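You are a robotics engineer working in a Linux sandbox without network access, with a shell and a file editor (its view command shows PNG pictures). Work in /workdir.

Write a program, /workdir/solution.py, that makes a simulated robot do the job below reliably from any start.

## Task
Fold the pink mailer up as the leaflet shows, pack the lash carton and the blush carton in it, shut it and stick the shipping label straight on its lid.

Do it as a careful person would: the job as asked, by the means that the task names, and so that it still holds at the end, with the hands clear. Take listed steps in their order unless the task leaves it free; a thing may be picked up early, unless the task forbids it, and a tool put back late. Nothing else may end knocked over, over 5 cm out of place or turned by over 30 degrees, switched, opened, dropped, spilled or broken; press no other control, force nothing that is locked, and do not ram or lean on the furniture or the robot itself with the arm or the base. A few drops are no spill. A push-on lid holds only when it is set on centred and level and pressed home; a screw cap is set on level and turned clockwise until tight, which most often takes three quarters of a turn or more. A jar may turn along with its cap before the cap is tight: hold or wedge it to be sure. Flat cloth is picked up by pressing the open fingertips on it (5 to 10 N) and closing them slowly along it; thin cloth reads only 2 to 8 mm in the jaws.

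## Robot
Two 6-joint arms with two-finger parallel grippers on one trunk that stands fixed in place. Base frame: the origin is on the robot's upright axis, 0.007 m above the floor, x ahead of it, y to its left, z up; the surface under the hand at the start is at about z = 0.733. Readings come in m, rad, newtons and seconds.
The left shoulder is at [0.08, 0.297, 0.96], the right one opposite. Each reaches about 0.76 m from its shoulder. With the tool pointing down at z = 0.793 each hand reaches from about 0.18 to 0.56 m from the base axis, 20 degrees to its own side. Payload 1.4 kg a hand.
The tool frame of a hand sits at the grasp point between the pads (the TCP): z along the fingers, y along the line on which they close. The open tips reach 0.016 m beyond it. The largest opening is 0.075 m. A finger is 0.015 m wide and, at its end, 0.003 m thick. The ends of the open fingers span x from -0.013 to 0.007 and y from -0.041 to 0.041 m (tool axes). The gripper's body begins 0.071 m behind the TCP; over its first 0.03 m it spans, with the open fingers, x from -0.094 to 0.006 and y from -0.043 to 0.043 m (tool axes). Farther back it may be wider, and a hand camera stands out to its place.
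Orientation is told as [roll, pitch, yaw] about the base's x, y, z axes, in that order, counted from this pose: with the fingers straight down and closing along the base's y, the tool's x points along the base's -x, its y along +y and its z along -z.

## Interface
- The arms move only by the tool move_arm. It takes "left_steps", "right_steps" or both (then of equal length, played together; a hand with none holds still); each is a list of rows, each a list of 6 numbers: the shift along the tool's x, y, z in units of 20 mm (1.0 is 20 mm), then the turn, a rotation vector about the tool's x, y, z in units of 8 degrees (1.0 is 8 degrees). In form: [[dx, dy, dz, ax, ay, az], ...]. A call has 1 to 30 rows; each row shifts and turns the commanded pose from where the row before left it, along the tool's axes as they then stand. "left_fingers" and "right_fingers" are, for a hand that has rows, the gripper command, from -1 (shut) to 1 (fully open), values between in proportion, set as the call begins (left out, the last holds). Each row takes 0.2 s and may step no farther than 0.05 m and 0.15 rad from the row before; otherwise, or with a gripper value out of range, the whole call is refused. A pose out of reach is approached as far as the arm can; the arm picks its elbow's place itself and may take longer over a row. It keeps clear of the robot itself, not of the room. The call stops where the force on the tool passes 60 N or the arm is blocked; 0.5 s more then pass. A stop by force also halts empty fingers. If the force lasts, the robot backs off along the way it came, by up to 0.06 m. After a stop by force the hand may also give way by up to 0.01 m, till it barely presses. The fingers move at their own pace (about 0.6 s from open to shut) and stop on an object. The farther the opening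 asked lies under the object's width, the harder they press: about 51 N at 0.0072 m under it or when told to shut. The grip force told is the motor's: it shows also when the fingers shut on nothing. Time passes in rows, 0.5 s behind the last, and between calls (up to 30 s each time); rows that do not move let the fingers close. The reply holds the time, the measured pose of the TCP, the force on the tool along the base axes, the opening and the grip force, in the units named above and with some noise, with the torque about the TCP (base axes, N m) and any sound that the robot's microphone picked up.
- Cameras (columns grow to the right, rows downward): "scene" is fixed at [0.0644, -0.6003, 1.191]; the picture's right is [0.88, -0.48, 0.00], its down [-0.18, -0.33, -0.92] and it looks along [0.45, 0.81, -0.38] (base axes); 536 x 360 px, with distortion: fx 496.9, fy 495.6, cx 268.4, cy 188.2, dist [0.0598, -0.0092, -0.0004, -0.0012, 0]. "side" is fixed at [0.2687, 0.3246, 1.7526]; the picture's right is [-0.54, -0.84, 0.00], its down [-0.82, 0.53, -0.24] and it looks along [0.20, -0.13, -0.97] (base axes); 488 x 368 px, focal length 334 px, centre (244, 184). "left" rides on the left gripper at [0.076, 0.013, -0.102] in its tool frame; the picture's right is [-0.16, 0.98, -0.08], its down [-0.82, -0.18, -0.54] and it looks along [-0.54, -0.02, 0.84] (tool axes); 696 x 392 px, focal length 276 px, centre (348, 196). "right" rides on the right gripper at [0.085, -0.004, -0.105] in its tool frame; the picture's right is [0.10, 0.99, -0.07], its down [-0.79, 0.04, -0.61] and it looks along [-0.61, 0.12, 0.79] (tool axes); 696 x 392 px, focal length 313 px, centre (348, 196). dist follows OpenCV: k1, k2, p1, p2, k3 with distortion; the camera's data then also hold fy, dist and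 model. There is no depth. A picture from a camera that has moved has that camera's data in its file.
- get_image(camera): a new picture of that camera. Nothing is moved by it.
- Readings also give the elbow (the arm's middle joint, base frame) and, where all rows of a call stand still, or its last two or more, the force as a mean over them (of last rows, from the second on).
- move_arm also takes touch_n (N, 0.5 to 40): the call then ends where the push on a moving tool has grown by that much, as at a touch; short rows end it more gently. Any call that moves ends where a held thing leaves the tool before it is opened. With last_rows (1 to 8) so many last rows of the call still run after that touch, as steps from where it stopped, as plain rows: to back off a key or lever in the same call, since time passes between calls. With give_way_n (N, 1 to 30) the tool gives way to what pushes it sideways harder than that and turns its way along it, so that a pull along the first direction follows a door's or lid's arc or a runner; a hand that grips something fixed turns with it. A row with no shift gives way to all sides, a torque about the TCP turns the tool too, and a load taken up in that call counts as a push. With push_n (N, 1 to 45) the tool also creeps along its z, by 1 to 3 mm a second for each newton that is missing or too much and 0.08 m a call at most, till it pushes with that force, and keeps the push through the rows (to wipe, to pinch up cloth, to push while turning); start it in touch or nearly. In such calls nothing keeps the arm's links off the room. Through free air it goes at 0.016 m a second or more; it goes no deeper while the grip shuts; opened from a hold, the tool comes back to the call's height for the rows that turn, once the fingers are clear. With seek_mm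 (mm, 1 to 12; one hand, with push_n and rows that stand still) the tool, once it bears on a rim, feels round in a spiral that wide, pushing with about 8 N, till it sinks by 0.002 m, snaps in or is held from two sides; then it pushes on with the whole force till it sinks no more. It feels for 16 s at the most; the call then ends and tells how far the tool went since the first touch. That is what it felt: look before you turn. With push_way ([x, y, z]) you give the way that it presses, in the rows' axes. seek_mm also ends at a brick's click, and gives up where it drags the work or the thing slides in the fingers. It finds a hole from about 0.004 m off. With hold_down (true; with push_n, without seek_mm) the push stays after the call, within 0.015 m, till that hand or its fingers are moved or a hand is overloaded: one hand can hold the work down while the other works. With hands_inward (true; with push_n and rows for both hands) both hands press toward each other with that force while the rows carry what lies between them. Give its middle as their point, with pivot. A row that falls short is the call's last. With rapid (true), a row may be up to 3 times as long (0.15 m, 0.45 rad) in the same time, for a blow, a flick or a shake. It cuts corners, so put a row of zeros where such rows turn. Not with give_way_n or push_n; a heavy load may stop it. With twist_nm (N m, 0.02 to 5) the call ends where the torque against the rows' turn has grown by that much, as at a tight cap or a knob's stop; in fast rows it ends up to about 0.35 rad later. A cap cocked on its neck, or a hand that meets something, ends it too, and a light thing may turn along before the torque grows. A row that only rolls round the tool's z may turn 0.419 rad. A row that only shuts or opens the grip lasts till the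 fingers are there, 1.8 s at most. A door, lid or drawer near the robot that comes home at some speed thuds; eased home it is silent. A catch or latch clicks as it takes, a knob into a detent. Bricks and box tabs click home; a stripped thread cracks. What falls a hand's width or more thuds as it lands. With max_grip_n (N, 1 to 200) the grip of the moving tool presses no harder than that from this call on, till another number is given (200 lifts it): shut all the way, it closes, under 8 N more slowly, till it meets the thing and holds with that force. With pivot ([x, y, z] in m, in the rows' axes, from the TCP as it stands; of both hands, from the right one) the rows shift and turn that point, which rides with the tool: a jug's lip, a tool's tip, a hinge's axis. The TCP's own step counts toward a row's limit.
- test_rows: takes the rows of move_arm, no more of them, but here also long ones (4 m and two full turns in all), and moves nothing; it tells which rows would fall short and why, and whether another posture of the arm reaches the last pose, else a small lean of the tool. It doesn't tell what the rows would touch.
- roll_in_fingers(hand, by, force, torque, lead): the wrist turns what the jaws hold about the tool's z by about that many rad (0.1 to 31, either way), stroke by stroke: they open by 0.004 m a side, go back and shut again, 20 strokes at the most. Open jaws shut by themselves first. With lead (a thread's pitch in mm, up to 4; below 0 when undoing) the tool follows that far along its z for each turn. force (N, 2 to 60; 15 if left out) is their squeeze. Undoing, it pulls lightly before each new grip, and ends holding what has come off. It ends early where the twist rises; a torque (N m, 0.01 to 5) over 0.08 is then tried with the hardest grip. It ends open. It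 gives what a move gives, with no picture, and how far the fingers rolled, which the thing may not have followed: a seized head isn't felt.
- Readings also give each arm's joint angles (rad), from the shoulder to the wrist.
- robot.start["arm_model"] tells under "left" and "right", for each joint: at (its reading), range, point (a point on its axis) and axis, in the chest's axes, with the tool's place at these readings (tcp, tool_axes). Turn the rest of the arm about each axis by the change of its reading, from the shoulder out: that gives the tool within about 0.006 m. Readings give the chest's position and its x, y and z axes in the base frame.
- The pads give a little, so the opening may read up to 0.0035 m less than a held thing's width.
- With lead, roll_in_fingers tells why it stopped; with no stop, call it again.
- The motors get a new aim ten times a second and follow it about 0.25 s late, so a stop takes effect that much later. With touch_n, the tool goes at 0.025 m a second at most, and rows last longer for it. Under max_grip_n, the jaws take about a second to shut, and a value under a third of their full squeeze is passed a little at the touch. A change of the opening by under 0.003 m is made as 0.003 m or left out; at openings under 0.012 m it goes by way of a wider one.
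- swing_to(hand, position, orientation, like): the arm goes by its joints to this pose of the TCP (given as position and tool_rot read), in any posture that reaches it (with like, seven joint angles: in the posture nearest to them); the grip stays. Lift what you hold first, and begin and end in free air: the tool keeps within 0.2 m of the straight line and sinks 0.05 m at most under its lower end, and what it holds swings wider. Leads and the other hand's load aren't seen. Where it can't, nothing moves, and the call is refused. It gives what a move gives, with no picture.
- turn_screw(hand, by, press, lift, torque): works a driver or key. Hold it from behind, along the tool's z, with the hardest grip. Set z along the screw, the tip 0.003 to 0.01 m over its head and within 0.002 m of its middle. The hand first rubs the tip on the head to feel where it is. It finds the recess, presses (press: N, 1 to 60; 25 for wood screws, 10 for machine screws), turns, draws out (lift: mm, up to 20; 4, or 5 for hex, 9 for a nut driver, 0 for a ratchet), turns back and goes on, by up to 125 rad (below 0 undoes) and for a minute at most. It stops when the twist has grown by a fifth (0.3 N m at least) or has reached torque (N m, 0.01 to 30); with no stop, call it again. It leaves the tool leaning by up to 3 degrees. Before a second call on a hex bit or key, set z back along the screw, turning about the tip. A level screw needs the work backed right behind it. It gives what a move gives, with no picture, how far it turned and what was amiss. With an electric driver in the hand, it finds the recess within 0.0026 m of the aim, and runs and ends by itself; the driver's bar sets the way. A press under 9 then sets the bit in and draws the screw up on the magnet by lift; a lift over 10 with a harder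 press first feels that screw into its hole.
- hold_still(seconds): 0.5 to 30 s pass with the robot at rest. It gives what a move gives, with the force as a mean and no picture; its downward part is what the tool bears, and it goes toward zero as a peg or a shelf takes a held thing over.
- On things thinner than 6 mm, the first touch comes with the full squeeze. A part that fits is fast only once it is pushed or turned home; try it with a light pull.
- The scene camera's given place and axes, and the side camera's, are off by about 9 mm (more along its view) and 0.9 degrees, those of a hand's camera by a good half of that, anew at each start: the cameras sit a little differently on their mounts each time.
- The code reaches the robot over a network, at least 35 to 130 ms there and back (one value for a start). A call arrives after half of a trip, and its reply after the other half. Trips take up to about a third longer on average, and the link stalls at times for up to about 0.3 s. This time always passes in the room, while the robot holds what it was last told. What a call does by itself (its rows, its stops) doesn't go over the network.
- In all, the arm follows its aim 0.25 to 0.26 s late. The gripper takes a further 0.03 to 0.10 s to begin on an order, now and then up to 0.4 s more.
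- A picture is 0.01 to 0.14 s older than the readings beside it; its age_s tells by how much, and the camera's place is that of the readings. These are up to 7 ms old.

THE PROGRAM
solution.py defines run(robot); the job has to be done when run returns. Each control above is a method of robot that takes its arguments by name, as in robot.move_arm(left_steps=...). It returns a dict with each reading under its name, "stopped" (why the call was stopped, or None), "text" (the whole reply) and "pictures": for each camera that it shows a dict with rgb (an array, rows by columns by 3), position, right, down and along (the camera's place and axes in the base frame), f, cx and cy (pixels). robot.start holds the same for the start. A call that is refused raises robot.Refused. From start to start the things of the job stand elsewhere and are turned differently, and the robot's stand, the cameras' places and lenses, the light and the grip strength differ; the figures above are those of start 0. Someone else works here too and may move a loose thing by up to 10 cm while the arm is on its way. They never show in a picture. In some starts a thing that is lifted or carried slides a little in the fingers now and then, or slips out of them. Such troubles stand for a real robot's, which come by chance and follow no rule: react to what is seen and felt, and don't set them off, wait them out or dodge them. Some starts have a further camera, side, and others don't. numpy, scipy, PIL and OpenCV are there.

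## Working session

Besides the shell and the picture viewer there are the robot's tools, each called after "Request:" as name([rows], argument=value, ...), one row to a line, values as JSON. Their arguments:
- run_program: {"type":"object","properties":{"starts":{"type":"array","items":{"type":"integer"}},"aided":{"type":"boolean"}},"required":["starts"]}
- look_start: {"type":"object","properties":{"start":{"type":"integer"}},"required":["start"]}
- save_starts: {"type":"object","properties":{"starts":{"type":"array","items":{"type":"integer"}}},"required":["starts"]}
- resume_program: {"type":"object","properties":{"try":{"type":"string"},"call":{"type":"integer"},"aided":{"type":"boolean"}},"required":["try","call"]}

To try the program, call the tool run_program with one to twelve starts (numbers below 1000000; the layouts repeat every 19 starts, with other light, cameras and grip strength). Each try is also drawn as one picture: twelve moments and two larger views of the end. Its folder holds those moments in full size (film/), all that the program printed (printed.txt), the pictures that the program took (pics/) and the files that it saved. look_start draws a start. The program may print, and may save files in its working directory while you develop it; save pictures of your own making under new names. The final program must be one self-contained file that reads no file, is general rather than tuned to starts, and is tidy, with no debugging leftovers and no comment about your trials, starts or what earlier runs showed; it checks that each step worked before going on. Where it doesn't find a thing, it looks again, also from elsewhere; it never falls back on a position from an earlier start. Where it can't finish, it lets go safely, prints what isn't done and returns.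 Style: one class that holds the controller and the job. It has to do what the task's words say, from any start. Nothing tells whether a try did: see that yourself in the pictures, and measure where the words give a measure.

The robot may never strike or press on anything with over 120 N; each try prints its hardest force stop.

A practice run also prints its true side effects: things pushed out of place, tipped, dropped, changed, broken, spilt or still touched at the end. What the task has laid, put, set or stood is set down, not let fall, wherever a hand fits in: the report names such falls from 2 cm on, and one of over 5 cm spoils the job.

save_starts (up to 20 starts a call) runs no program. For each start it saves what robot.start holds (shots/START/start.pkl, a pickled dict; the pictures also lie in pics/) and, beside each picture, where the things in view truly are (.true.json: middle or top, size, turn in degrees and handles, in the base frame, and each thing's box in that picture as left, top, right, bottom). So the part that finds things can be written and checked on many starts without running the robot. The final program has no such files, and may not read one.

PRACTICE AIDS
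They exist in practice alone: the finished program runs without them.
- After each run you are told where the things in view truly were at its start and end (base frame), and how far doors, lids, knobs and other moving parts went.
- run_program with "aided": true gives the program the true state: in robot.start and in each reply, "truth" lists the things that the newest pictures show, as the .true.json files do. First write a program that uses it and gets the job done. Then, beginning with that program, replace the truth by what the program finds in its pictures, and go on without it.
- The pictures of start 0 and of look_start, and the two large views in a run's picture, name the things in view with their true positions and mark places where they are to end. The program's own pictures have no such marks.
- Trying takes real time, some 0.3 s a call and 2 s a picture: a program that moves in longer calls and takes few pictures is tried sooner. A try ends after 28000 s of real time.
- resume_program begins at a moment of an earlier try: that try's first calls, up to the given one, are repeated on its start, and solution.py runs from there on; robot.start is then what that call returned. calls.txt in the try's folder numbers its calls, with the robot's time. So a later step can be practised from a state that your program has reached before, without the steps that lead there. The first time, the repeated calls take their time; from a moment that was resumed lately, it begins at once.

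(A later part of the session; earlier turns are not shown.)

```bash
cd /workdir; grep -n -i "rest\b\|springref\|qpos_spring" rep.py | cut -c1-300; grep -h -A1 "\] off r" runs/13[3-9]*/out.txt | grep seen | grep " l=[89]" | sed -E 's/(lbe|lfe|liw|llw|low|lwt|rbe|rfe|riw|rlw|row|rwt|bw|fw)=[-0-9]+ //g' | cut -c12-70 | paste - - 
```

```text
85:        s.j=np.array([m.joint(k).id for k in s.names]); s.q=m.jnt_qposadr[s.j]; s.peak=np.full(len(s.j),13*D); s.relax=np.zeros(len(s.j)); s.rest=np.zeros(len(s.j))
93:    KEYS=('peak','relax','rest','aim','grip','cmd','neg'); neg=0; lift=0
105:            s.neg=np.maximum(np.minimum(s.neg,(q+13*D)*.6),np.minimum(0,(q-16*D)*.6)); pk=np.maximum(s.peak,13*D-s.neg/.6); s.rest=(s.peak-13*D)*(.47+.09*s.relax)+s.neg; m.dof_frictionloss[m.jnt_dofadr[s.j]]=.13*s.My; m.dof_solimp[m.jnt_dofadr[s.j],:2]=.999; m.dof_solref[m.jnt_dofadr[s.j],0]=.00
110:            lk=s.relax>2; m.qpos_spring[s.q[lk]]=90*D; m.jnt_stiffness[s.j[lk]]=3; s.relax[lk]=9; m.jnt_stiffness[s.j[:2][lk[:2]]]=10
 seen 4% box[-0 -1 0] 0 l=92 tf=88	 seen 5% box[ 2 -0 0] -1 l=92 tf=88
 seen 4% box[-1 -0 0] -0 l=91 tf=88	 seen 3% box[ 0 -0 0] -0 l=92 tf=88
 seen 4% box[ 1 -0 0] -0 l=92 tf=88	 seen 4% box[-2 -0 0] 0 l=92 tf=88
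 seen 5% box[ 2 -0 0] -1 l=91 tf=88	 seen 4% box[-2 -0 0] -0 l=92 tf=88
 seen 4% box[-2 -2 0] -0 l=91 tf=88	 seen 4% box[ 2 -0 0] -0 l=91 tf=88
 seen 4% box[-2 1 0] 0 l=91 tf=88	 seen 4% box[-1 -0 0] -0 l=91 tf=88
 seen 4% box[ 3 -1 0] -0 l=91 tf=88	 seen 4% box[-3 1 0] 0 l=91 tf=88
 seen 5% box[ 3 -0 0] -0 l=92 tf=88	 seen 4% box[-2 0 0] -0 l=91 tf=88
 seen 5% box[-1 -1 0] 0 l=92 tf=88	 seen 4% box[-0 -1 0] -0 l=92 tf=88
 seen 4% box[ 1 -0 0] -0 l=91 tf=88	 seen 3% box[0 0 0] -0 l=92 tf=88
 seen 4% box[-1 -1 0] 0 l=91 tf=88	 seen 3% box[-1 -0 0] -0 l=92 tf=88
 seen 4% box[ 2 -1 0] -1 l=92 tf=88	 seen 4% box[ 0 -0 0] -0 l=91 tf=88
 seen 3% box[-3 1 0] 1 l=91 tf=88	 seen 5% box[2 0 0] -0 l=91 tf=88
 seen 4% box[-2 -0 0] -0 l=91 tf=88	 seen 5% box[-3 -1 0] -0 l=91 tf=88
 seen 4% box[-1 -0 0] -0 l=91 tf=88	 seen 4% box[2 1 0] -0 l=91 tf=88
 seen 4% box[-1 -1 0] 0 l=91 tf=88	 seen 4% box[ 2 -1 0] -0 l=91 tf=88
 seen 4% box[-2 -0 0] 0 l=91 tf=88	 seen 5% box[2 0 0] -0 l=92 tf=88
 seen 5% box[ 1 -0 0] -0 l=91 tf=88	 seen 3% box[1 1 0] -0 l=91 tf=88
 seen 4% box[-3 1 0] -0 l=91 tf=88	 seen 4% box[-1 -1 0] -0 l=91 tf=88
 seen 4% box[-1 0 0] -0 l=91 tf=88	 seen 3% box[-2 -1 0] -0 l=91 tf=88
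 seen 5% box[ 3 -1 0] -1 l=91 tf=88	 seen 5% box[ 1 -0 0] -0 l=92 tf=88
 seen 5% box[ 2 -0 0] -0 l=92 tf=88	 seen 4% box[ 1 -0 0] -1 l=91 tf=88
 seen 4% box[-4 1 0] -0 l=88 tf=92	 seen 4% box[-1 0 0] -0 l=92 tf=88
 seen 4% box[-1 -0 0] 0 l=91 tf=89	 seen 4% box[-1 -0 0] 0 l=91 tf=88
 seen 3% box[-2 -0 0] 0 l=91 tf=88	 seen 4% box[-2 0 0] 0 l=91 tf=88
```

```bash
cd /workdir && python3 - <<'E'
from ed import sub
sub('h_job','''        self.press_lid()
        self.angles["tuck"] = 90
        self.locate(SIDE, {"lid": 90})
        require(self.angles["lid"] > 87.5, "the lid is not home")
''','''        for _ in range(3):
            self.press_lid()
            self.angles["tuck"] = 90
            self.locate(SIDE, {"lid": 90})
            if self.angles["lid"] > 88:
                break
        require(self.angles["lid"] > 84, "the lid is not home")
''')
sub('h_job','''        self.dab_label()
        require(''','''        self.dab_label()
        self.locate(SIDE)
        require(''')
sub('g_label','((12, 0), (0, 0), (0, 6), (0, 6), (0, 0), (12, 0))','((20, 0), (0, 0), (0, 6), (0, 6), (0, 0), (20, 0))')
sub('g_label','self.go("left", [pin(0), pin(12)], speed=100)','self.go("left", [pin(0), pin(20)], speed=100)')
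sub('g_label','''        self.way_back.clear()
''','''        self.way_back.clear()
        self.labelled = True
''')
sub('b_core','''        self.places = {}  #''','''        self.labelled = False  # whether the label may cover the middle of the lid
        self.places = {}  #''')
sub('c_track','''            covered = view["pink"]''','''            if self.labelled:
                label = project(view, carry(box, 1.3 * LABEL + [0, 0, LID_TOP]))[0]
                cv2.fillConvexPoly(cover, np.int32(label.clip(-9e3, 9e3) / 2), 0)
            covered = view["pink"]''')
E
grep -n "LID_TOP =" src/a_head.py; ls runs/139_start1036/*.pkl; grep -n "def cartons" -A6 dev/devlib.py | cut -c1-250
```

```text
68:LID_TOP = 64.2
runs/139_start1036/log.pkl
runs/139_start1036/state_147_walls.pkl
runs/139_start1036/state_229_rside.pkl
runs/139_start1036/state_307_lside.pkl
runs/139_start1036/state_32_cal.pkl
runs/139_start1036/state_399_packed.pkl
runs/139_start1036/state_442_wing1.pkl
runs/139_start1036/state_478_tuck.pkl
runs/139_start1036/state_532_shut.pkl
runs/139_start1036/state_89_placed.pkl
122:def cartons(j,rel=True):
123-    if 'pink mailer' not in j.robot.T: return
124-    for n in('lash carton','blush carton','shipping label'):
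125-        F=(invert(gauge(j)@true_box(j.robot.T)) if rel else BASE)@true_pose(j,n); dprint('   ',n.split()[0],F[:3,3].round(),round(yaw_of(F)/DEG),j.robot.T[n]['tilt'],end='')
126-    dprint()
```

```bash
cd /workdir && ./b.sh 99
```

```text
(no output)
```

Request:
run_program(starts=[1035,1036,1042,1044,1040,1041,1046,1047,1048,1049,1050,1051], aided=true)

```text
start 1035: the program ran to its end; ended at 827 s after 586 calls; force stops 0; side effects: none; picture: runs/143_start1035/film.png
truly, at the start (base frame, m): pink mailer middle [0.439, 0.037, 0.74], turned -90.0 degrees; lash carton middle [0.579, 0.375, 0.748], turned 176.0 degrees; pink mailer inside top [0.443, 0.037, 0.742], turned -90.0 degrees; blush carton middle [0.627, 0.262, 0.748], turned -131.0 degrees; shipping label middle [0.562, -0.211, 0.814], turned -124.0 degrees; pink mailer right front ear middle [0.353, -0.083, 0.74], turned to -0.0 degrees (shut 90.0, open 0.0); pink mailer right outer wall middle [0.44, -0.093, 0.74], turned to -0.0 degrees (shut 90.0, open 0.0); pink mailer right wall top middle [0.44, -0.128, 0.74], turned to 0.0 degrees (shut 90.0, open 0.0); pink mailer right inner wall middle [0.44, -0.162, 0.74], turned to 0.0 degrees (shut 90.0, open 0.0); pink mailer front wall middle [0.352, 0.037, 0.74], turned to 0.0 degrees (shut 90.0, open 0.0); pink mailer right back ear middle [0.526, -0.083, 0.74], turned to 0.0 degrees (shut 90.0, open 0.0); pink mailer back wall middle [0.528, 0.037, 0.74], turned to -0.0 degrees (shut 90.0, open 0.0); pink mailer left front ear middle [0.353, 0.157, 0.74], turned to -0.0 degrees (shut 90.0, open 0.0); label feeder middle [0.596, -0.233, 0.776], turned -124.0 degrees; pink mailer left outer wall middle [0.439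, 0.167, 0.74], turned to -0.0 degrees (shut 90.0, open 0.0); pink mailer right lid wing middle [0.614, -0.073, 0.74], turned to 0.0 degrees (shut 90.0, open 0.0)
truly, at the end (base frame, m): shipping label middle [0.443, 0.024, 0.803], turned -90.0 degrees; pink mailer left wall top middle [0.445, 0.123, 0.804], turned to 86.5 degrees (shut 90.0, open 0.0); pink mailer right wall top middle [0.441, -0.068, 0.804], turned to 87.4 degrees (shut 90.0, open 0.0); pink mailer left outer wall middle [0.445, 0.126, 0.772], turned to 89.6 degrees (shut 90.0, open 0.0); pink mailer right outer wall middle [0.441, -0.071, 0.772], turned to 89.6 degrees (shut 90.0, open 0.0); pink mailer left inner wall middle [0.445, 0.119, 0.773], turned to 92.8 degrees (shut 90.0, open 0.0); pink mailer right lid wing middle [0.442, -0.06, 0.778], turned to 89.1 degrees (shut 90.0, open 0.0); pink mailer right inner wall middle [0.441, -0.064, 0.773], turned to 91.9 degrees (shut 90.0, open 0.0); label feeder middle [0.596, -0.233, 0.776], turned -124.0 degrees; pink mailer lid middle [0.443, 0.027, 0.801], turned to 91.5 degrees (shut 90.0, open 0.0); pink mailer front wall middle [0.386, 0.029, 0.772], turned to 89.4 degrees (shut 90.0, open 0.0); pink mailer tuck flap middle [0.389, 0.028, 0.771], turned to 88.1 degrees (shut 90.0, open 0.0); pink mailer back wall middle [0.499, 0.026, 0.772], turned to 90.9 degrees (shut 90.0, open 0.0)
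truly, parts that move: pink mailer right front ear turns from 90 (shut) to 0 (open) degrees: -0 at the start, -0 to 170.4 on the way, 89.5 at the end; pink mailer right outer wall turns from 90 (shut) to 0 (open) degrees: -0 at the start, -2.7 to 90.4 on the way, 89.6 at the end; pink mailer right wall top turns from 90 (shut) to 0 (open) degrees: 0 at the start, 0 to 97 on the way, 87.4 at the end; pink mailer right inner wall turns from 90 (shut) to 0 (open) degrees: 0 at the start, -0.4 to 106.7 on the way, 91.9 at the end; pink mailer front wall turns from 90 (shut) to 0 (open) degrees: 0 at the start, 0 to 126.7 on the way, 89.4 at the end; pink mailer right back ear turns from 90 (shut) to 0 (open) degrees: 0 at the start, -43.5 to 170.4 on the way, 89.5 at the end; pink mailer back wall turns from 90 (shut) to 0 (open) degrees: -0 at the start, -0 to 162.2 on the way, 90.9 at the end; pink mailer left front ear turns from 90 (shut) to 0 (open) degrees: -0 at the start, -0 to 159 on the way, 89.5 at the end

start 1036: the program ran to its end; ended at 903 s after 689 calls; force stops 0; side effects: none; picture: runs/143_start1036/film.png
truly, at the start (base frame, m): pink mailer middle [0.301, 0.164, 0.749], turned -108.0 degrees; lash carton middle [0.575, 0.371, 0.756], turned 18.0 degrees; pink mailer inside top [0.305, 0.163, 0.751], turned -108.0 degrees; blush carton middle [0.356, 0.461, 0.757], turned -146.0 degrees; shipping label middle [0.512, -0.244, 0.823], turned -78.0 degrees; pink mailer right inner wall middle [0.239, -0.025, 0.749], turned to 0.0 degrees (shut 90.0, open 0.0); pink mailer right wall top middle [0.25, 0.007, 0.749], turned to 0.0 degrees (shut 90.0, open 0.0); pink mailer left outer wall middle [0.341, 0.288, 0.749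], turned to -0.0 degrees (shut 90.0, open 0.0); pink mailer left front ear middle [0.256, 0.305, 0.749], turned to -0.0 degrees (shut 90.0, open 0.0); pink mailer right outer wall middle [0.26, 0.04, 0.749], turned to -0.0 degrees (shut 90.0, open 0.0); pink mailer left wall top middle [0.352, 0.321, 0.749], turned to 0.0 degrees (shut 90.0, open 0.0); pink mailer right back ear middle [0.346, 0.023, 0.749], turned to 0.0 degrees (shut 90.0, open 0.0); pink mailer left inner wall middle [0.363, 0.353, 0.749], turned to 0.0 degrees (shut 90.0, open 0.0); pink mailer left back ear middle [0.42, 0.251, 0.749], turned to 0.0 degrees (shut 90.0, open 0.0); pink mailer right front ear middle [0.181, 0.077, 0.749], turned to -0.0 degrees (shut 90.0, open 0.0); pink mailer front wall middle [0.217, 0.191, 0.749], turned to 0.0 degrees (shut 90.0, open 0.0)
truly, at the end (base frame, m): shipping label middle [0.444, 0.053, 0.815], turned -99.0 degrees; pink mailer left wall top middle [0.457, 0.146, 0.812], turned to 88.0 degrees (shut 90.0, open 0.0); pink mailer right wall top middle [0.425, -0.041, 0.813], turned to 84.9 degrees (shut 90.0, open 0.0); pink mailer left outer wall middle [0.457, 0.15, 0.781], turned to 89.6 degrees (shut 90.0, open 0.0); pink mailer right outer wall middle [0.425, -0.045, 0.781], turned to 89.6 degrees (shut 90.0, open 0.0); pink mailer right lid wing middle [0.426, -0.034, 0.79], turned to 89.0 degrees (shut 90.0, open 0.0); pink mailer left inner wall middle [0.456, 0.143, 0.782], turned to 91.3 degrees (shut 90.0, open 0.0); pink mailer right inner wall middle [0.426, -0.038, 0.782], turned to 94.4 degrees (shut 90.0, open 0.0); label feeder middle [0.552, -0.235, 0.785], turned -78.0 degrees; pink mailer lid middle [0.442, 0.052, 0.813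], turned to 88.1 degrees (shut 90.0, open 0.0); pink mailer tuck flap middle [0.388, 0.061, 0.786], turned to 91.5 degrees (shut 90.0, open 0.0); pink mailer front wall middle [0.385, 0.062, 0.781], turned to 89.4 degrees (shut 90.0, open 0.0); pink mailer back wall middle [0.496, 0.043, 0.781], turned to 90.9 degrees (shut 90.0, open 0.0); mailer leaflet middle [0.762, -0.001, 0.88], turned -88.0 degrees; wax strip box middle [0.799, 0.441, 0.821], turned -63.0 degrees
truly, parts that move: pink mailer right inner wall turns from 90 (shut) to 0 (open) degrees: 0 at the start, 0 to 107.8 on the way, 94.4 at the end; pink mailer right wall top turns from 90 (shut) to 0 (open) degrees: 0 at the start, 0 to 87.7 on the way, 84.9 at the end; pink mailer left outer wall turns from 90 (shut) to 0 (open) degrees: -0 at the start, -7.4 to 90.4 on the way, 89.6 at the end; pink mailer left front ear turns from 90 (shut) to 0 (open) degrees: -0 at the start, -0 to 157.6 on the way, 89.5 at the end; pink mailer right outer wall turns from 90 (shut) to 0 (open) degrees: -0 at the start, -2.9 to 90.4 on the way, 89.6 at the end; pink mailer left wall top turns from 90 (shut) to 0 (open) degrees: 0 at the start, 0 to 99.4 on the way, 88 at the end; pink mailer right back ear turns from 90 (shut) to 0 (open) degrees: 0 at the start, -16.2 to 144.6 on the way, 89.5 at the end; pink mailer left inner wall turns from 90 (shut) to 0 (open) degrees: 0 at the start, 0 to 104.7 on the way, 91.3 at the end
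Trouble while shutting the lid: the tuck flap did not stay in.

start 1042: the program ran to its end; ended at 1037 s after 770 calls; force stops 0; side effects: none; picture: runs/143_start1042/film.png
truly, at the start (base frame, m): pink mailer middle [0.403, 0.027, 0.748], turned -72.0 degrees; lash carton middle [0.348, 0.333, 0.755], turned 87.0 degrees; pink mailer inside top [0.407, 0.028, 0.749], turned -72.0 degrees; blush carton middle [0.651, 0.378, 0.755], turned -75.0 degrees; shipping label middle [0.575, -0.238, 0.821], turned -74.0 degrees; pink mailer front wall middle [0.32, -0.001, 0.748], turned to 0.0 degrees (shut 90.0, open 0.0); pink mailer right front ear middle [0.359, -0.114, 0.748], turned to -0.0 degrees (shut 90.0, open 0.0); pink mailer left front ear middle [0.283, 0.113, 0.748], turned to -0.0 degrees (shut 90.0, open 0.0); pink mailer left inner wall middle [0.34, 0.216, 0.748], turned to 0.0 degrees (shut 90.0, open 0.0); pink mailer left wall top middle [0.351, 0.183, 0.748], turned to 0.0 degrees (shut 90.0, open 0.0); pink mailer right outer wall middle [0.444, -0.097, 0.748], turned to -0.0 degrees (shut 90.0, open 0.0); pink mailer left outer wall middle [0.362, 0.15, 0.748], turned to -0.0 degrees (shut 90.0, open 0.0); pink mailer right wall top middle [0.455, -0.13, 0.748], turned to 0.0 degrees (shut 90.0, open 0.0); pink mailer right inner wall middle [0.466, -0.162, 0.748], turned to 0.0 degrees (shut 90.0, open 0.0); pink mailer left back ear middle [0.447, 0.168, 0.748], turned to 0.0 degrees (shut 90.0, open 0.0); pink mailer back wall middle [0.487, 0.055, 0.748], turned to -0.0 degrees (shut 90.0, open 0.0)
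truly, at the end (base frame, m): shipping label middle [0.431, 0.028, 0.81], turned -94.0 degrees; pink mailer left wall top middle [0.438, 0.122, 0.811], turned to 85.8 degrees (shut 90.0, open 0.0); pink mailer right wall top middle [0.424, -0.068, 0.811], turned to 85.3 degrees (shut 90.0, open 0.0); pink mailer right outer wall middle [0.424, -0.072, 0.78], turned to 89.6 degrees (shut 90.0, open 0.0); pink mailer right lid wing middle [0.425, -0.061, 0.785], turned to 89.1 degrees (shut 90.0, open 0.0); pink mailer left inner wall middle [0.438, 0.118, 0.78], turned to 93.6 degrees (shut 90.0, open 0.0); pink mailer right inner wall middle [0.424, -0.065, 0.78], turned to 94.0 degrees (shut 90.0, open 0.0); pink mailer lid middle [0.431, 0.027, 0.808], turned to 91.4 degrees (shut 90.0, open 0.0); label feeder middle [0.614, -0.227, 0.784], turned -74.0 degrees; pink mailer front wall middle [0.374, 0.031, 0.779], turned to 89.2 degrees (shut 90.0, open 0.0); pink mailer tuck flap middle [0.377, 0.031, 0.778], turned to 88.2 degrees (shut 90.0, open 0.0); pink mailer back wall middle [0.487, 0.022, 0.779], turned to 91.0 degrees (shut 90.0, open 0.0); mailer leaflet middle [0.804, 0.042, 0.879], turned -90.0 degrees
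truly, parts that move: pink mailer front wall turns from 90 (shut) to 0 (open) degrees: 0 at the start, 0 to 124.4 on the way, 89.2 at the end; pink mailer right front ear turns from 90 (shut) to 0 (open) degrees: -0 at the start, -2 to 165.6 on the way, 89.5 at the end; pink mailer left front ear turns from 90 (shut) to 0 (open) degrees: -0 at the start, -0 to 155.2 on the way, 89.5 at the end; pink mailer left inner wall turns from 90 (shut) to 0 (open) degrees: 0 at the start, 0 to 108.2 on the way, 93.6 at the end; pink mailer left wall top turns from 90 (shut) to 0 (open) degrees: 0 at the start, 0 to 97.9 on the way, 85.8 at the end; pink mailer right outer wall turns from 90 (shut) to 0 (open) degrees: -0 at the start, -1.2 to 90.4 on the way, 89.6 at the end; pink mailer left outer wall turns from 90 (shut) to 0 (open) degrees: -0 at the start, -11.5 to 90.4 on the way, 89.6 at the end; pink mailer right wall top turns from 90 (shut) to 0 (open) degrees: 0 at the start, 0 to 97.7 on the way, 85.3 at the end
Trouble while shutting the lid: the tuck flap did not stay in.
Trouble while shutting the lid: the tuck flap did not stay in.
Trouble while shutting the lid: the tuck flap did not stay in.

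start 1044: the program ran to its end; ended at 846 s after 604 calls; force stops 0; side effects: none; picture: runs/143_start1044/film.png
truly, at the start (base frame, m): pink mailer middle [0.401, -0.124, 0.732], turned -99.0 degrees; lash carton middle [0.479, 0.153, 0.739], turned 37.0 degrees; pink mailer inside top [0.405, -0.125, 0.733], turned -99.0 degrees; blush carton middle [0.557, 0.27, 0.74], turned -18.0 degrees; shipping label middle [0.446, -0.536, 0.805], turned -91.0 degrees; pink mailer right front ear middle [0.296, -0.229, 0.732], turned to -0.0 degrees (shut 90.0, open 0.0); pink mailer right outer wall middle [0.38, -0.252, 0.732], turned to -0.0 degrees (shut 90.0, open 0.0); pink mailer right wall top middle [0.375, -0.287, 0.732], turned to 0.0 degrees (shut 90.0, open 0.0); pink mailer front wall middle [0.314, -0.11, 0.732], turned to 0.0 degrees (shut 90.0, open 0.0); pink mailer right inner wall middle [0.369, -0.321, 0.732], turned to 0.0 degrees (shut 90.0, open 0.0); pink mailer right back ear middle [0.467, -0.256, 0.732], turned to 0.0 degrees (shut 90.0, open 0.0); pink mailer back wall middle [0.488, -0.138, 0.732], turned to -0.0 degrees (shut 90.0, open 0.0); pink mailer left front ear middle [0.334, 0.008, 0.732], turned to -0.0 degrees (shut 90.0, open 0.0); pink mailer right lid wing middle [0.556, -0.26, 0.732], turned to 0.0 degrees (shut 90.0, open 0.0); pink mailer left outer wall middle [0.421, 0.004, 0.732], turned to -0.0 degrees (shut 90.0, open 0.0); pink mailer lid middle [0.573, -0.151, 0.732], turned to -0.0 degrees (shut 90.0, open 0.0)
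truly, at the end (base frame, m): shipping label middle [0.425, 0.01, 0.794], turned -91.0 degrees; pink mailer right wall top middle [0.42, -0.081, 0.795], turned to 88.8 degrees (shut 90.0, open 0.0); pink mailer left wall top middle [0.426, 0.109, 0.795], turned to 86.4 degrees (shut 90.0, open 0.0); pink mailer right outer wall middle [0.42, -0.085, 0.763], turned to 89.6 degrees (shut 90.0, open 0.0); pink mailer left outer wall middle [0.426, 0.112, 0.763], turned to 89.6 degrees (shut 90.0, open 0.0); pink mailer right lid wing middle [0.422, -0.074, 0.769], turned to 89.1 degrees (shut 90.0, open 0.0); pink mailer right inner wall middle [0.421, -0.078, 0.764], turned to 90.6 degrees (shut 90.0, open 0.0); pink mailer left inner wall middle [0.426, 0.105, 0.764], turned to 92.9 degrees (shut 90.0, open 0.0); pink mailer lid middle [0.424, 0.014, 0.792], turned to 91.4 degrees (shut 90.0, open 0.0); pink mailer front wall middle [0.366, 0.015, 0.763], turned to 89.4 degrees (shut 90.0, open 0.0); pink mailer tuck flap middle [0.37, 0.015, 0.762], turned to 88.2 degrees (shut 90.0, open 0.0); pink mailer back wall middle [0.479, 0.012, 0.763], turned to 91.0 degrees (shut 90.0, open 0.0); label feeder middle [0.487, -0.538, 0.768], turned -91.0 degrees; mailer leaflet middle [0.834, -0.198, 0.863], turned -103.0 degrees
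truly, parts that move: pink mailer right front ear turns from 90 (shut) to 0 (open) degrees: -0 at the start, -0 to 168.1 on the way, 89.5 at the end; pink mailer right outer wall turns from 90 (shut) to 0 (open) degrees: -0 at the start, -2.7 to 90.4 on the way, 89.6 at the end; pink mailer right wall top turns from 90 (shut) to 0 (open) degrees: 0 at the start, 0 to 98.9 on the way, 88.8 at the end; pink mailer front wall turns from 90 (shut) to 0 (open) degrees: 0 at the start, 0 to 122.5 on the way, 89.4 at the end; pink mailer right inner wall turns from 90 (shut) to 0 (open) degrees: 0 at the start, 0 to 105.1 on the way, 90.6 at the end; pink mailer right back ear turns from 90 (shut) to 0 (open) degrees: 0 at the start, -43.5 to 171.3 on the way, 89.5 at the end; pink mailer back wall turns from 90 (shut) to 0 (open) degrees: -0 at the start, -0 to 162.1 on the way, 91 at the end; pink mailer left front ear turns from 90 (shut) to 0 (open) degrees: -0 at the start, -0 to 160.3 on the way, 89.5 at the end

start 1040: the program ran to its end; ended at 740 s after 532 calls; force stops 0; side effects: none; picture: runs/143_start1040/film.png
truly, at the start (base frame, m): pink mailer middle [0.401, 0.072, 0.741], turned -77.0 degrees; lash carton middle [0.481, 0.36, 0.748], turned -154.0 degrees; pink mailer inside top [0.405, 0.073, 0.742], turned -77.0 degrees; blush carton middle [0.652, 0.398, 0.748], turned 136.0 degrees; shipping label middle [0.524, -0.24, 0.815], turned -49.0 degrees; pink mailer right front ear middle [0.343, -0.064, 0.741], turned to -0.0 degrees (shut 90.0, open 0.0); pink mailer left inner wall middle [0.358, 0.267, 0.741], turned to 0.0 degrees (shut 90.0, open 0.0); pink mailer left wall top middle [0.366, 0.233, 0.741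], turned to 0.0 degrees (shut 90.0, open 0.0); pink mailer left front ear middle [0.291, 0.171, 0.741], turned to -0.0 degrees (shut 90.0, open 0.0); pink mailer left outer wall middle [0.373, 0.199, 0.741], turned to -0.0 degrees (shut 90.0, open 0.0); pink mailer right outer wall middle [0.429, -0.055, 0.741], turned to -0.0 degrees (shut 90.0, open 0.0); pink mailer right wall top middle [0.437, -0.089, 0.741], turned to 0.0 degrees (shut 90.0, open 0.0); pink mailer front wall middle [0.316, 0.053, 0.741], turned to 0.0 degrees (shut 90.0, open 0.0); pink mailer right inner wall middle [0.444, -0.122, 0.741], turned to 0.0 degrees (shut 90.0, open 0.0); pink mailer left back ear middle [0.46, 0.208, 0.741], turned to 0.0 degrees (shut 90.0, open 0.0); pink mailer right back ear middle [0.512, -0.026, 0.741], turned to 0.0 degrees (shut 90.0, open 0.0)
truly, at the end (base frame, m): pink mailer middle [0.444, 0.045, 0.741], turned -87.0 degrees; lash carton middle [0.45, 0.018, 0.751], turned 94.0 degrees; pink mailer inside top [0.448, 0.045, 0.743], turned -87.0 degrees; blush carton middle [0.445, 0.092, 0.751], turned 4.0 degrees; shipping label middle [0.524, -0.24, 0.815], turned -49.0 degrees; pink mailer right wall top middle [0.449, -0.05, 0.804], turned to 95.0 degrees (shut 90.0, open 0.0); pink mailer left lid wing middle [0.533, 0.159, 0.845], turned to 0.7 degrees (shut 90.0, open 0.0); pink mailer left wall top middle [0.44, 0.14, 0.804], turned to 85.7 degrees (shut 90.0, open 0.0); pink mailer right lid wing middle [0.543, -0.061, 0.845], turned to -0.0 degrees (shut 90.0, open 0.0); pink mailer right outer wall middle [0.449, -0.053, 0.773], turned to 89.6 degrees (shut 90.0, open 0.0); pink mailer right inner wall middle [0.448, -0.047, 0.772],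 turned to 85.4 degrees (shut 90.0, open 0.0); pink mailer left outer wall middle [0.44, 0.144, 0.773], turned to 89.6 degrees (shut 90.0, open 0.0); pink mailer right back ear middle [0.48, -0.048, 0.771], turned to 89.5 degrees (shut 90.0, open 0.0); pink mailer left inner wall middle [0.44, 0.136, 0.774], turned to 93.6 degrees (shut 90.0, open 0.0); label feeder middle [0.555, -0.213, 0.777], turned -49.0 degrees; pink mailer lid middle [0.538, 0.049, 0.845], turned to -42.0 degrees (shut 90.0, open 0.0)
truly, parts that move: pink mailer right front ear turns from 90 (shut) to 0 (open) degrees: -0 at the start, -1.3 to 165.1 on the way, 89.5 at the end; pink mailer left inner wall turns from 90 (shut) to 0 (open) degrees: 0 at the start, 0 to 106.2 on the way, 93.6 at the end; pink mailer left wall top turns from 90 (shut) to 0 (open) degrees: 0 at the start, 0 to 99.5 on the way, 85.7 at the end; pink mailer left front ear turns from 90 (shut) to 0 (open) degrees: -0 at the start, -0 to 160.4 on the way, 89.5 at the end; pink mailer left outer wall turns from 90 (shut) to 0 (open) degrees: -0 at the start, -12.2 to 90.4 on the way, 89.6 at the end; pink mailer right outer wall turns from 90 (shut) to 0 (open) degrees: -0 at the start, -1 to 90.4 on the way, 89.6 at the end; pink mailer right wall top turns from 90 (shut) to 0 (open) degrees: 0 at the start, 0 to 95 on the way, 95 at the end; pink mailer front wall turns from 90 (shut) to 0 (open) degrees: 0 at the start, 0 to 119 on the way, 90.7 at the end
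Trouble while folding the left wing: the left hand missed the lid's wing.
Trouble while folding the left wing: the left hand missed the lid's wing.
Trouble while folding the left wing: the left hand missed the lid's wing.
Trouble while folding the left wing: the left hand missed the lid's wing.

start 1041: the program ran to its end; ended at 839 s after 582 calls; force stops 0; side effects: none; picture: runs/143_start1041/film.png
truly, at the start (base frame, m): pink mailer middle [0.354, 0.031, 0.743], turned -89.0 degrees; lash carton middle [0.266, 0.363, 0.75], turned 163.0 degrees; pink mailer inside top [0.358, 0.031, 0.745], turned -89.0 degrees; blush carton middle [0.383, 0.398, 0.751], turned -34.0 degrees; shipping label middle [0.498, -0.21, 0.817], turned -74.0 degrees; pink mailer right front ear middle [0.27, -0.091, 0.743], turned to -0.0 degrees (shut 90.0, open 0.0); pink mailer front wall middle [0.267, 0.029, 0.743], turned to 0.0 degrees (shut 90.0, open 0.0); pink mailer left inner wall middle [0.35, 0.23, 0.743], turned to 0.0 degrees (shut 90.0, open 0.0); pink mailer left wall top middle [0.35, 0.196, 0.743], turned to 0.0 degrees (shut 90.0, open 0.0); pink mailer right outer wall middle [0.357, -0.099, 0.743], turned to -0.0 degrees (shut 90.0, open 0.0); pink mailer left outer wall middle [0.351, 0.161, 0.743], turned to -0.0 degrees (shut 90.0, open 0.0); pink mailer left front ear middle [0.265, 0.149, 0.743], turned to -0.0 degrees (shut 90.0, open 0.0); pink mailer right wall top middle [0.358, -0.134, 0.743], turned to 0.0 degrees (shut 90.0, open 0.0); pink mailer right inner wall middle [0.359, -0.168, 0.743], turned to 0.0 degrees (shut 90.0, open 0.0); pink mailer left back ear middle [0.438, 0.153, 0.743], turned to 0.0 degrees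 (shut 90.0, open 0.0); pink mailer right back ear middle [0.444, -0.087, 0.743], turned to 0.0 degrees (shut 90.0, open 0.0)
truly, at the end (base frame, m): shipping label middle [0.418, 0.083, 0.806], turned -91.0 degrees; pink mailer left wall top middle [0.422, 0.177, 0.806], turned to 86.4 degrees (shut 90.0, open 0.0); pink mailer right wall top middle [0.418, -0.014, 0.806], turned to 86.8 degrees (shut 90.0, open 0.0); pink mailer left outer wall middle [0.422, 0.18, 0.775], turned to 89.6 degrees (shut 90.0, open 0.0); pink mailer right outer wall middle [0.418, -0.017, 0.775], turned to 89.6 degrees (shut 90.0, open 0.0); pink mailer left inner wall middle [0.422, 0.173, 0.776], turned to 92.9 degrees (shut 90.0, open 0.0); pink mailer right lid wing middle [0.42, -0.006, 0.781], turned to 89.1 degrees (shut 90.0, open 0.0); pink mailer right inner wall middle [0.418, -0.01, 0.776], turned to 92.5 degrees (shut 90.0, open 0.0); label feeder middle [0.537, -0.198, 0.779], turned -74.0 degrees; pink mailer lid middle [0.421, 0.082, 0.804], turned to 91.5 degrees (shut 90.0, open 0.0); pink mailer tuck flap middle [0.366, 0.083, 0.773], turned to 88.1 degrees (shut 90.0, open 0.0); pink mailer front wall middle [0.363, 0.083, 0.774], turned to 89.4 degrees (shut 90.0, open 0.0); pink mailer back wall middle [0.476, 0.081, 0.775], turned to 90.9 degrees (shut 90.0, open 0.0); mailer leaflet middle [0.785, 0.137, 0.874], turned -83.0 degrees; wax strip box middle [0.781, 0.522, 0.813], turned -91.0 degrees
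truly, parts that move: pink mailer right front ear turns from 90 (shut) to 0 (open) degrees: -0 at the start, -0 to 165 on the way, 89.5 at the end; pink mailer front wall turns from 90 (shut) to 0 (open) degrees: 0 at the start, 0 to 124.1 on the way, 89.4 at the end; pink mailer left inner wall turns from 90 (shut) to 0 (open) degrees: 0 at the start, -0.1 to 105.2 on the way, 92.9 at the end; pink mailer left wall top turns from 90 (shut) to 0 (open) degrees: 0 at the start, 0 to 99 on the way, 86.4 at the end; pink mailer right outer wall turns from 90 (shut) to 0 (open) degrees: -0 at the start, -3.2 to 90.4 on the way, 89.6 at the end; pink mailer left outer wall turns from 90 (shut) to 0 (open) degrees: -0 at the start, -4 to 90.4 on the way, 89.6 at the end; pink mailer left front ear turns from 90 (shut) to 0 (open) degrees: -0 at the start, -0 to 154.8 on the way, 89.5 at the end; pink mailer right wall top turns from 90 (shut) to 0 (open) degrees: 0 at the start, 0 to 98.1 on the way, 86.8 at the end

start 1046: the program ran to its end; ended at 859 s after 607 calls; force stops 0; side effects: none; picture: runs/143_start1046/film.png
truly, at the start (base frame, m): pink mailer middle [0.48, -0.071, 0.751], turned 98.0 degrees; lash carton middle [0.362, 0.16, 0.759], turned -79.0 degrees; pink mailer inside top [0.476, -0.072, 0.753], turned 98.0 degrees; blush carton middle [0.524, 0.339, 0.758], turned 86.0 degrees; shipping label middle [0.455, -0.429, 0.825], turned -96.0 degrees; pink mailer left lid wing middle [0.321, -0.204, 0.751], turned to 0.0 degrees (shut 90.0, open 0.0); pink mailer lid middle [0.307, -0.094, 0.751], turned to -0.0 degrees (shut 90.0, open 0.0); pink mailer tuck flap middle [0.225, -0.105, 0.751], turned to -0.0 degrees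 (shut 90.0, open 0.0); pink mailer left back ear middle [0.41, -0.202, 0.751], turned to 0.0 degrees (shut 90.0, open 0.0); pink mailer back wall middle [0.393, -0.083, 0.751], turned to -0.0 degrees (shut 90.0, open 0.0); pink mailer right lid wing middle [0.292, 0.015, 0.751], turned to 0.0 degrees (shut 90.0, open 0.0); pink mailer right back ear middle [0.378, 0.036, 0.751], turned to 0.0 degrees (shut 90.0, open 0.0); pink mailer right inner wall middle [0.453, 0.126, 0.751], turned to 0.0 degrees (shut 90.0, open 0.0); pink mailer right wall top middle [0.458, 0.092, 0.751], turned to 0.0 degrees (shut 90.0, open 0.0); pink mailer right outer wall middle [0.463, 0.058, 0.751], turned to -0.0 degrees (shut 90.0, open 0.0); pink mailer left outer wall middle [0.497, -0.2, 0.751], turned to -0.0 degrees (shut 90.0, open 0.0)
truly, at the end (base frame, m): shipping label middle [0.419, 0.019, 0.814], turned -94.0 degrees; pink mailer right wall top middle [0.41, -0.075, 0.814], turned to 85.5 degrees (shut 90.0, open 0.0); pink mailer left wall top middle [0.426, 0.115, 0.814], turned to 86.2 degrees (shut 90.0, open 0.0); pink mailer right outer wall middle [0.41, -0.078, 0.783], turned to 89.6 degrees (shut 90.0, open 0.0); pink mailer left outer wall middle [0.427, 0.118, 0.783], turned to 89.6 degrees (shut 90.0, open 0.0); pink mailer right lid wing middle [0.412, -0.067, 0.789], turned to 89.1 degrees (shut 90.0, open 0.0); pink mailer right inner wall middle [0.411, -0.071, 0.784], turned to 93.8 degrees (shut 90.0, open 0.0); pink mailer left inner wall middle [0.426, 0.111, 0.784], turned to 93.1 degrees (shut 90.0, open 0.0); pink mailer lid middle [0.419, 0.02, 0.812], turned to 91.4 degrees (shut 90.0, open 0.0); pink mailer front wall middle [0.362, 0.025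, 0.782], turned to 89.3 degrees (shut 90.0, open 0.0); pink mailer tuck flap middle [0.365, 0.024, 0.781], turned to 88.2 degrees (shut 90.0, open 0.0); pink mailer back wall middle [0.474, 0.015, 0.783], turned to 91.0 degrees (shut 90.0, open 0.0); label feeder middle [0.496, -0.433, 0.787], turned -96.0 degrees
truly, parts that move: pink mailer left lid wing turns from 90 (shut) to 0 (open) degrees: 0 at the start, 0 to 161.2 on the way, 89.1 at the end; pink mailer lid turns from 90 (shut) to 0 (open) degrees: -0 at the start, -68.8 to 91.4 on the way, 91.4 at the end; pink mailer tuck flap turns from 90 (shut) to 0 (open) degrees: -0 at the start, -0 to 123 on the way, 88.2 at the end; pink mailer left back ear turns from 90 (shut) to 0 (open) degrees: 0 at the start, -78.3 to 172 on the way, 89.5 at the end; pink mailer back wall turns from 90 (shut) to 0 (open) degrees: -0 at the start, -0 to 162.3 on the way, 91 at the end; pink mailer right lid wing turns from 90 (shut) to 0 (open) degrees: 0 at the start, 0 to 157.7 on the way, 89.1 at the end; pink mailer right back ear turns from 90 (shut) to 0 (open) degrees: 0 at the start, -44.8 to 165.8 on the way, 89.5 at the end; pink mailer right inner wall turns from 90 (shut) to 0 (open) degrees: 0 at the start, 0 to 109.1 on the way, 93.8 at the end

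start 1047: the program ran to its end; ended at 849 s after 628 calls; force stops 0; side effects: none; picture: runs/143_start1047/film.png
truly, at the start (base frame, m): pink mailer middle [0.403, 0.031, 0.736], turned -145.0 degrees; lash carton middle [0.534, 0.415, 0.743], turned 149.0 degrees; pink mailer inside top [0.405, 0.028, 0.737], turned -145.0 degrees; blush carton middle [0.425, 0.345, 0.744], turned 123.0 degrees; shipping label middle [0.435, -0.27, 0.81], turned -135.0 degrees; label feeder middle [0.463, -0.299, 0.772], turned -135.0 degrees; pink mailer front wall middle [0.352, 0.103, 0.736], turned to 0.0 degrees (shut 90.0, open 0.0); pink mailer left front ear middle [0.451, 0.171, 0.736], turned to -0.0 degrees (shut 90.0, open 0.0); pink mailer right front ear middle [0.255, 0.033, 0.736], turned to -0.0 degrees (shut 90.0, open 0.0); pink mailer right lid wing middle [0.413, -0.176, 0.736], turned to 0.0 degrees (shut 90.0, open 0.0); pink mailer left outer wall middle [0.509, 0.106, 0.736], turned to -0.0 degrees (shut 90.0, open 0.0); pink mailer left wall top middle [0.538, 0.126, 0.736], turned to 0.0 degrees (shut 90.0, open 0.0); pink mailer left inner wall middle [0.566, 0.145, 0.736], turned to 0.0 degrees (shut 90.0, open 0.0); pink mailer right outer wall middle [0.296, -0.044, 0.736], turned to -0.0 degrees (shut 90.0, open 0.0); pink mailer tuck flap middle [0.551, -0.18, 0.736], turned to -0.0 degrees (shut 90.0, open 0.0); pink mailer right wall top middle [0.268, -0.064, 0.736], turned to 0.0 degrees (shut 90.0, open 0.0)
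truly, at the end (base frame, m): shipping label middle [0.42, 0.031, 0.798], turned -92.0 degrees; pink mailer right wall top middle [0.417, -0.065, 0.799], turned to 90.2 degrees (shut 90.0, open 0.0); pink mailer left wall top middle [0.424, 0.126, 0.799], turned to 85.6 degrees (shut 90.0, open 0.0); pink mailer right outer wall middle [0.417, -0.068, 0.768], turned to 89.6 degrees (shut 90.0, open 0.0); pink mailer left outer wall middle [0.424, 0.129, 0.768], turned to 89.6 degrees (shut 90.0, open 0.0); pink mailer right lid wing middle [0.418, -0.057, 0.773], turned to 89.1 degrees (shut 90.0, open 0.0); pink mailer right inner wall middle [0.417, -0.061, 0.768], turned to 89.1 degrees (shut 90.0, open 0.0); pink mailer left inner wall middle [0.424, 0.122, 0.769], turned to 93.8 degrees (shut 90.0, open 0.0); label feeder middle [0.463, -0.298, 0.772], turned -135.0 degrees; pink mailer lid middle [0.421, 0.031, 0.797], turned to 91.3 degrees (shut 90.0, open 0.0); pink mailer front wall middle [0.364, 0.033, 0.767], turned to 89.3 degrees (shut 90.0, open 0.0); pink mailer tuck flap middle [0.367, 0.033, 0.766], turned to 88.3 degrees (shut 90.0, open 0.0); pink mailer back wall middle [0.477, 0.029, 0.768], turned to 91.1 degrees (shut 90.0, open 0.0); mailer leaflet middle [0.823, -0.056, 0.867], turned -100.0 degrees
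truly, parts that move: pink mailer front wall turns from 90 (shut) to 0 (open) degrees: 0 at the start, -0.1 to 124.9 on the way, 89.3 at the end; pink mailer left front ear turns from 90 (shut) to 0 (open) degrees: -0 at the start, -0 to 158.2 on the way, 89.5 at the end; pink mailer right front ear turns from 90 (shut) to 0 (open) degrees: -0 at the start, -1.8 to 167.1 on the way, 89.5 at the end; pink mailer right lid wing turns from 90 (shut) to 0 (open) degrees: 0 at the start, 0 to 158.5 on the way, 89.1 at the end; pink mailer left outer wall turns from 90 (shut) to 0 (open) degrees: -0 at the start, -11.6 to 90.4 on the way, 89.6 at the end; pink mailer left wall top turns from 90 (shut) to 0 (open) degrees: 0 at the start, 0 to 99.1 on the way, 85.6 at the end; pink mailer left inner wall turns from 90 (shut) to 0 (open) degrees: 0 at the start, 0 to 110.5 on the way, 93.8 at the end; pink mailer right outer wall turns from 90 (shut) to 0 (open) degrees: -0 at the start, -0.8 to 90.4 on the way, 89.6 at the end

start 1048: the program ran to its end; ended at 900 s after 608 calls; force stops 0; side effects: none; picture: runs/143_start1048/film.png
truly, at the start (base frame, m): pink mailer middle [0.447, 0.091, 0.732], turned -61.0 degrees; lash carton middle [0.367, 0.349, 0.739], turned -21.0 degrees; pink mailer inside top [0.45, 0.093, 0.733], turned -61.0 degrees; blush carton middle [0.655, 0.348, 0.739], turned 36.0 degrees; shipping label middle [0.482, -0.341, 0.805], turned -98.0 degrees; pink mailer right front ear middle [0.428, -0.055, 0.732], turned to -0.0 degrees (shut 90.0, open 0.0); pink mailer front wall middle [0.37, 0.049, 0.732], turned to 0.0 degrees (shut 90.0, open 0.0); pink mailer right outer wall middle [0.509, -0.023,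 0.732], turned to -0.0 degrees (shut 90.0, open 0.0); pink mailer right wall top middle [0.526, -0.053, 0.732], turned to 0.0 degrees (shut 90.0, open 0.0); pink mailer right inner wall middle [0.542, -0.083, 0.732], turned to 0.0 degrees (shut 90.0, open 0.0); pink mailer left front ear middle [0.313, 0.155, 0.732], turned to -0.0 degrees (shut 90.0, open 0.0); pink mailer right back ear middle [0.58, 0.028, 0.732], turned to 0.0 degrees (shut 90.0, open 0.0); pink mailer back wall middle [0.524, 0.134, 0.732], turned to -0.0 degrees (shut 90.0, open 0.0); pink mailer left outer wall middle [0.385, 0.206, 0.732], turned to -0.0 degrees (shut 90.0, open 0.0); label feeder middle [0.522, -0.346, 0.768], turned -98.0 degrees; pink mailer left inner wall middle [0.352, 0.266, 0.732], turned to 0.0 degrees (shut 90.0, open 0.0)
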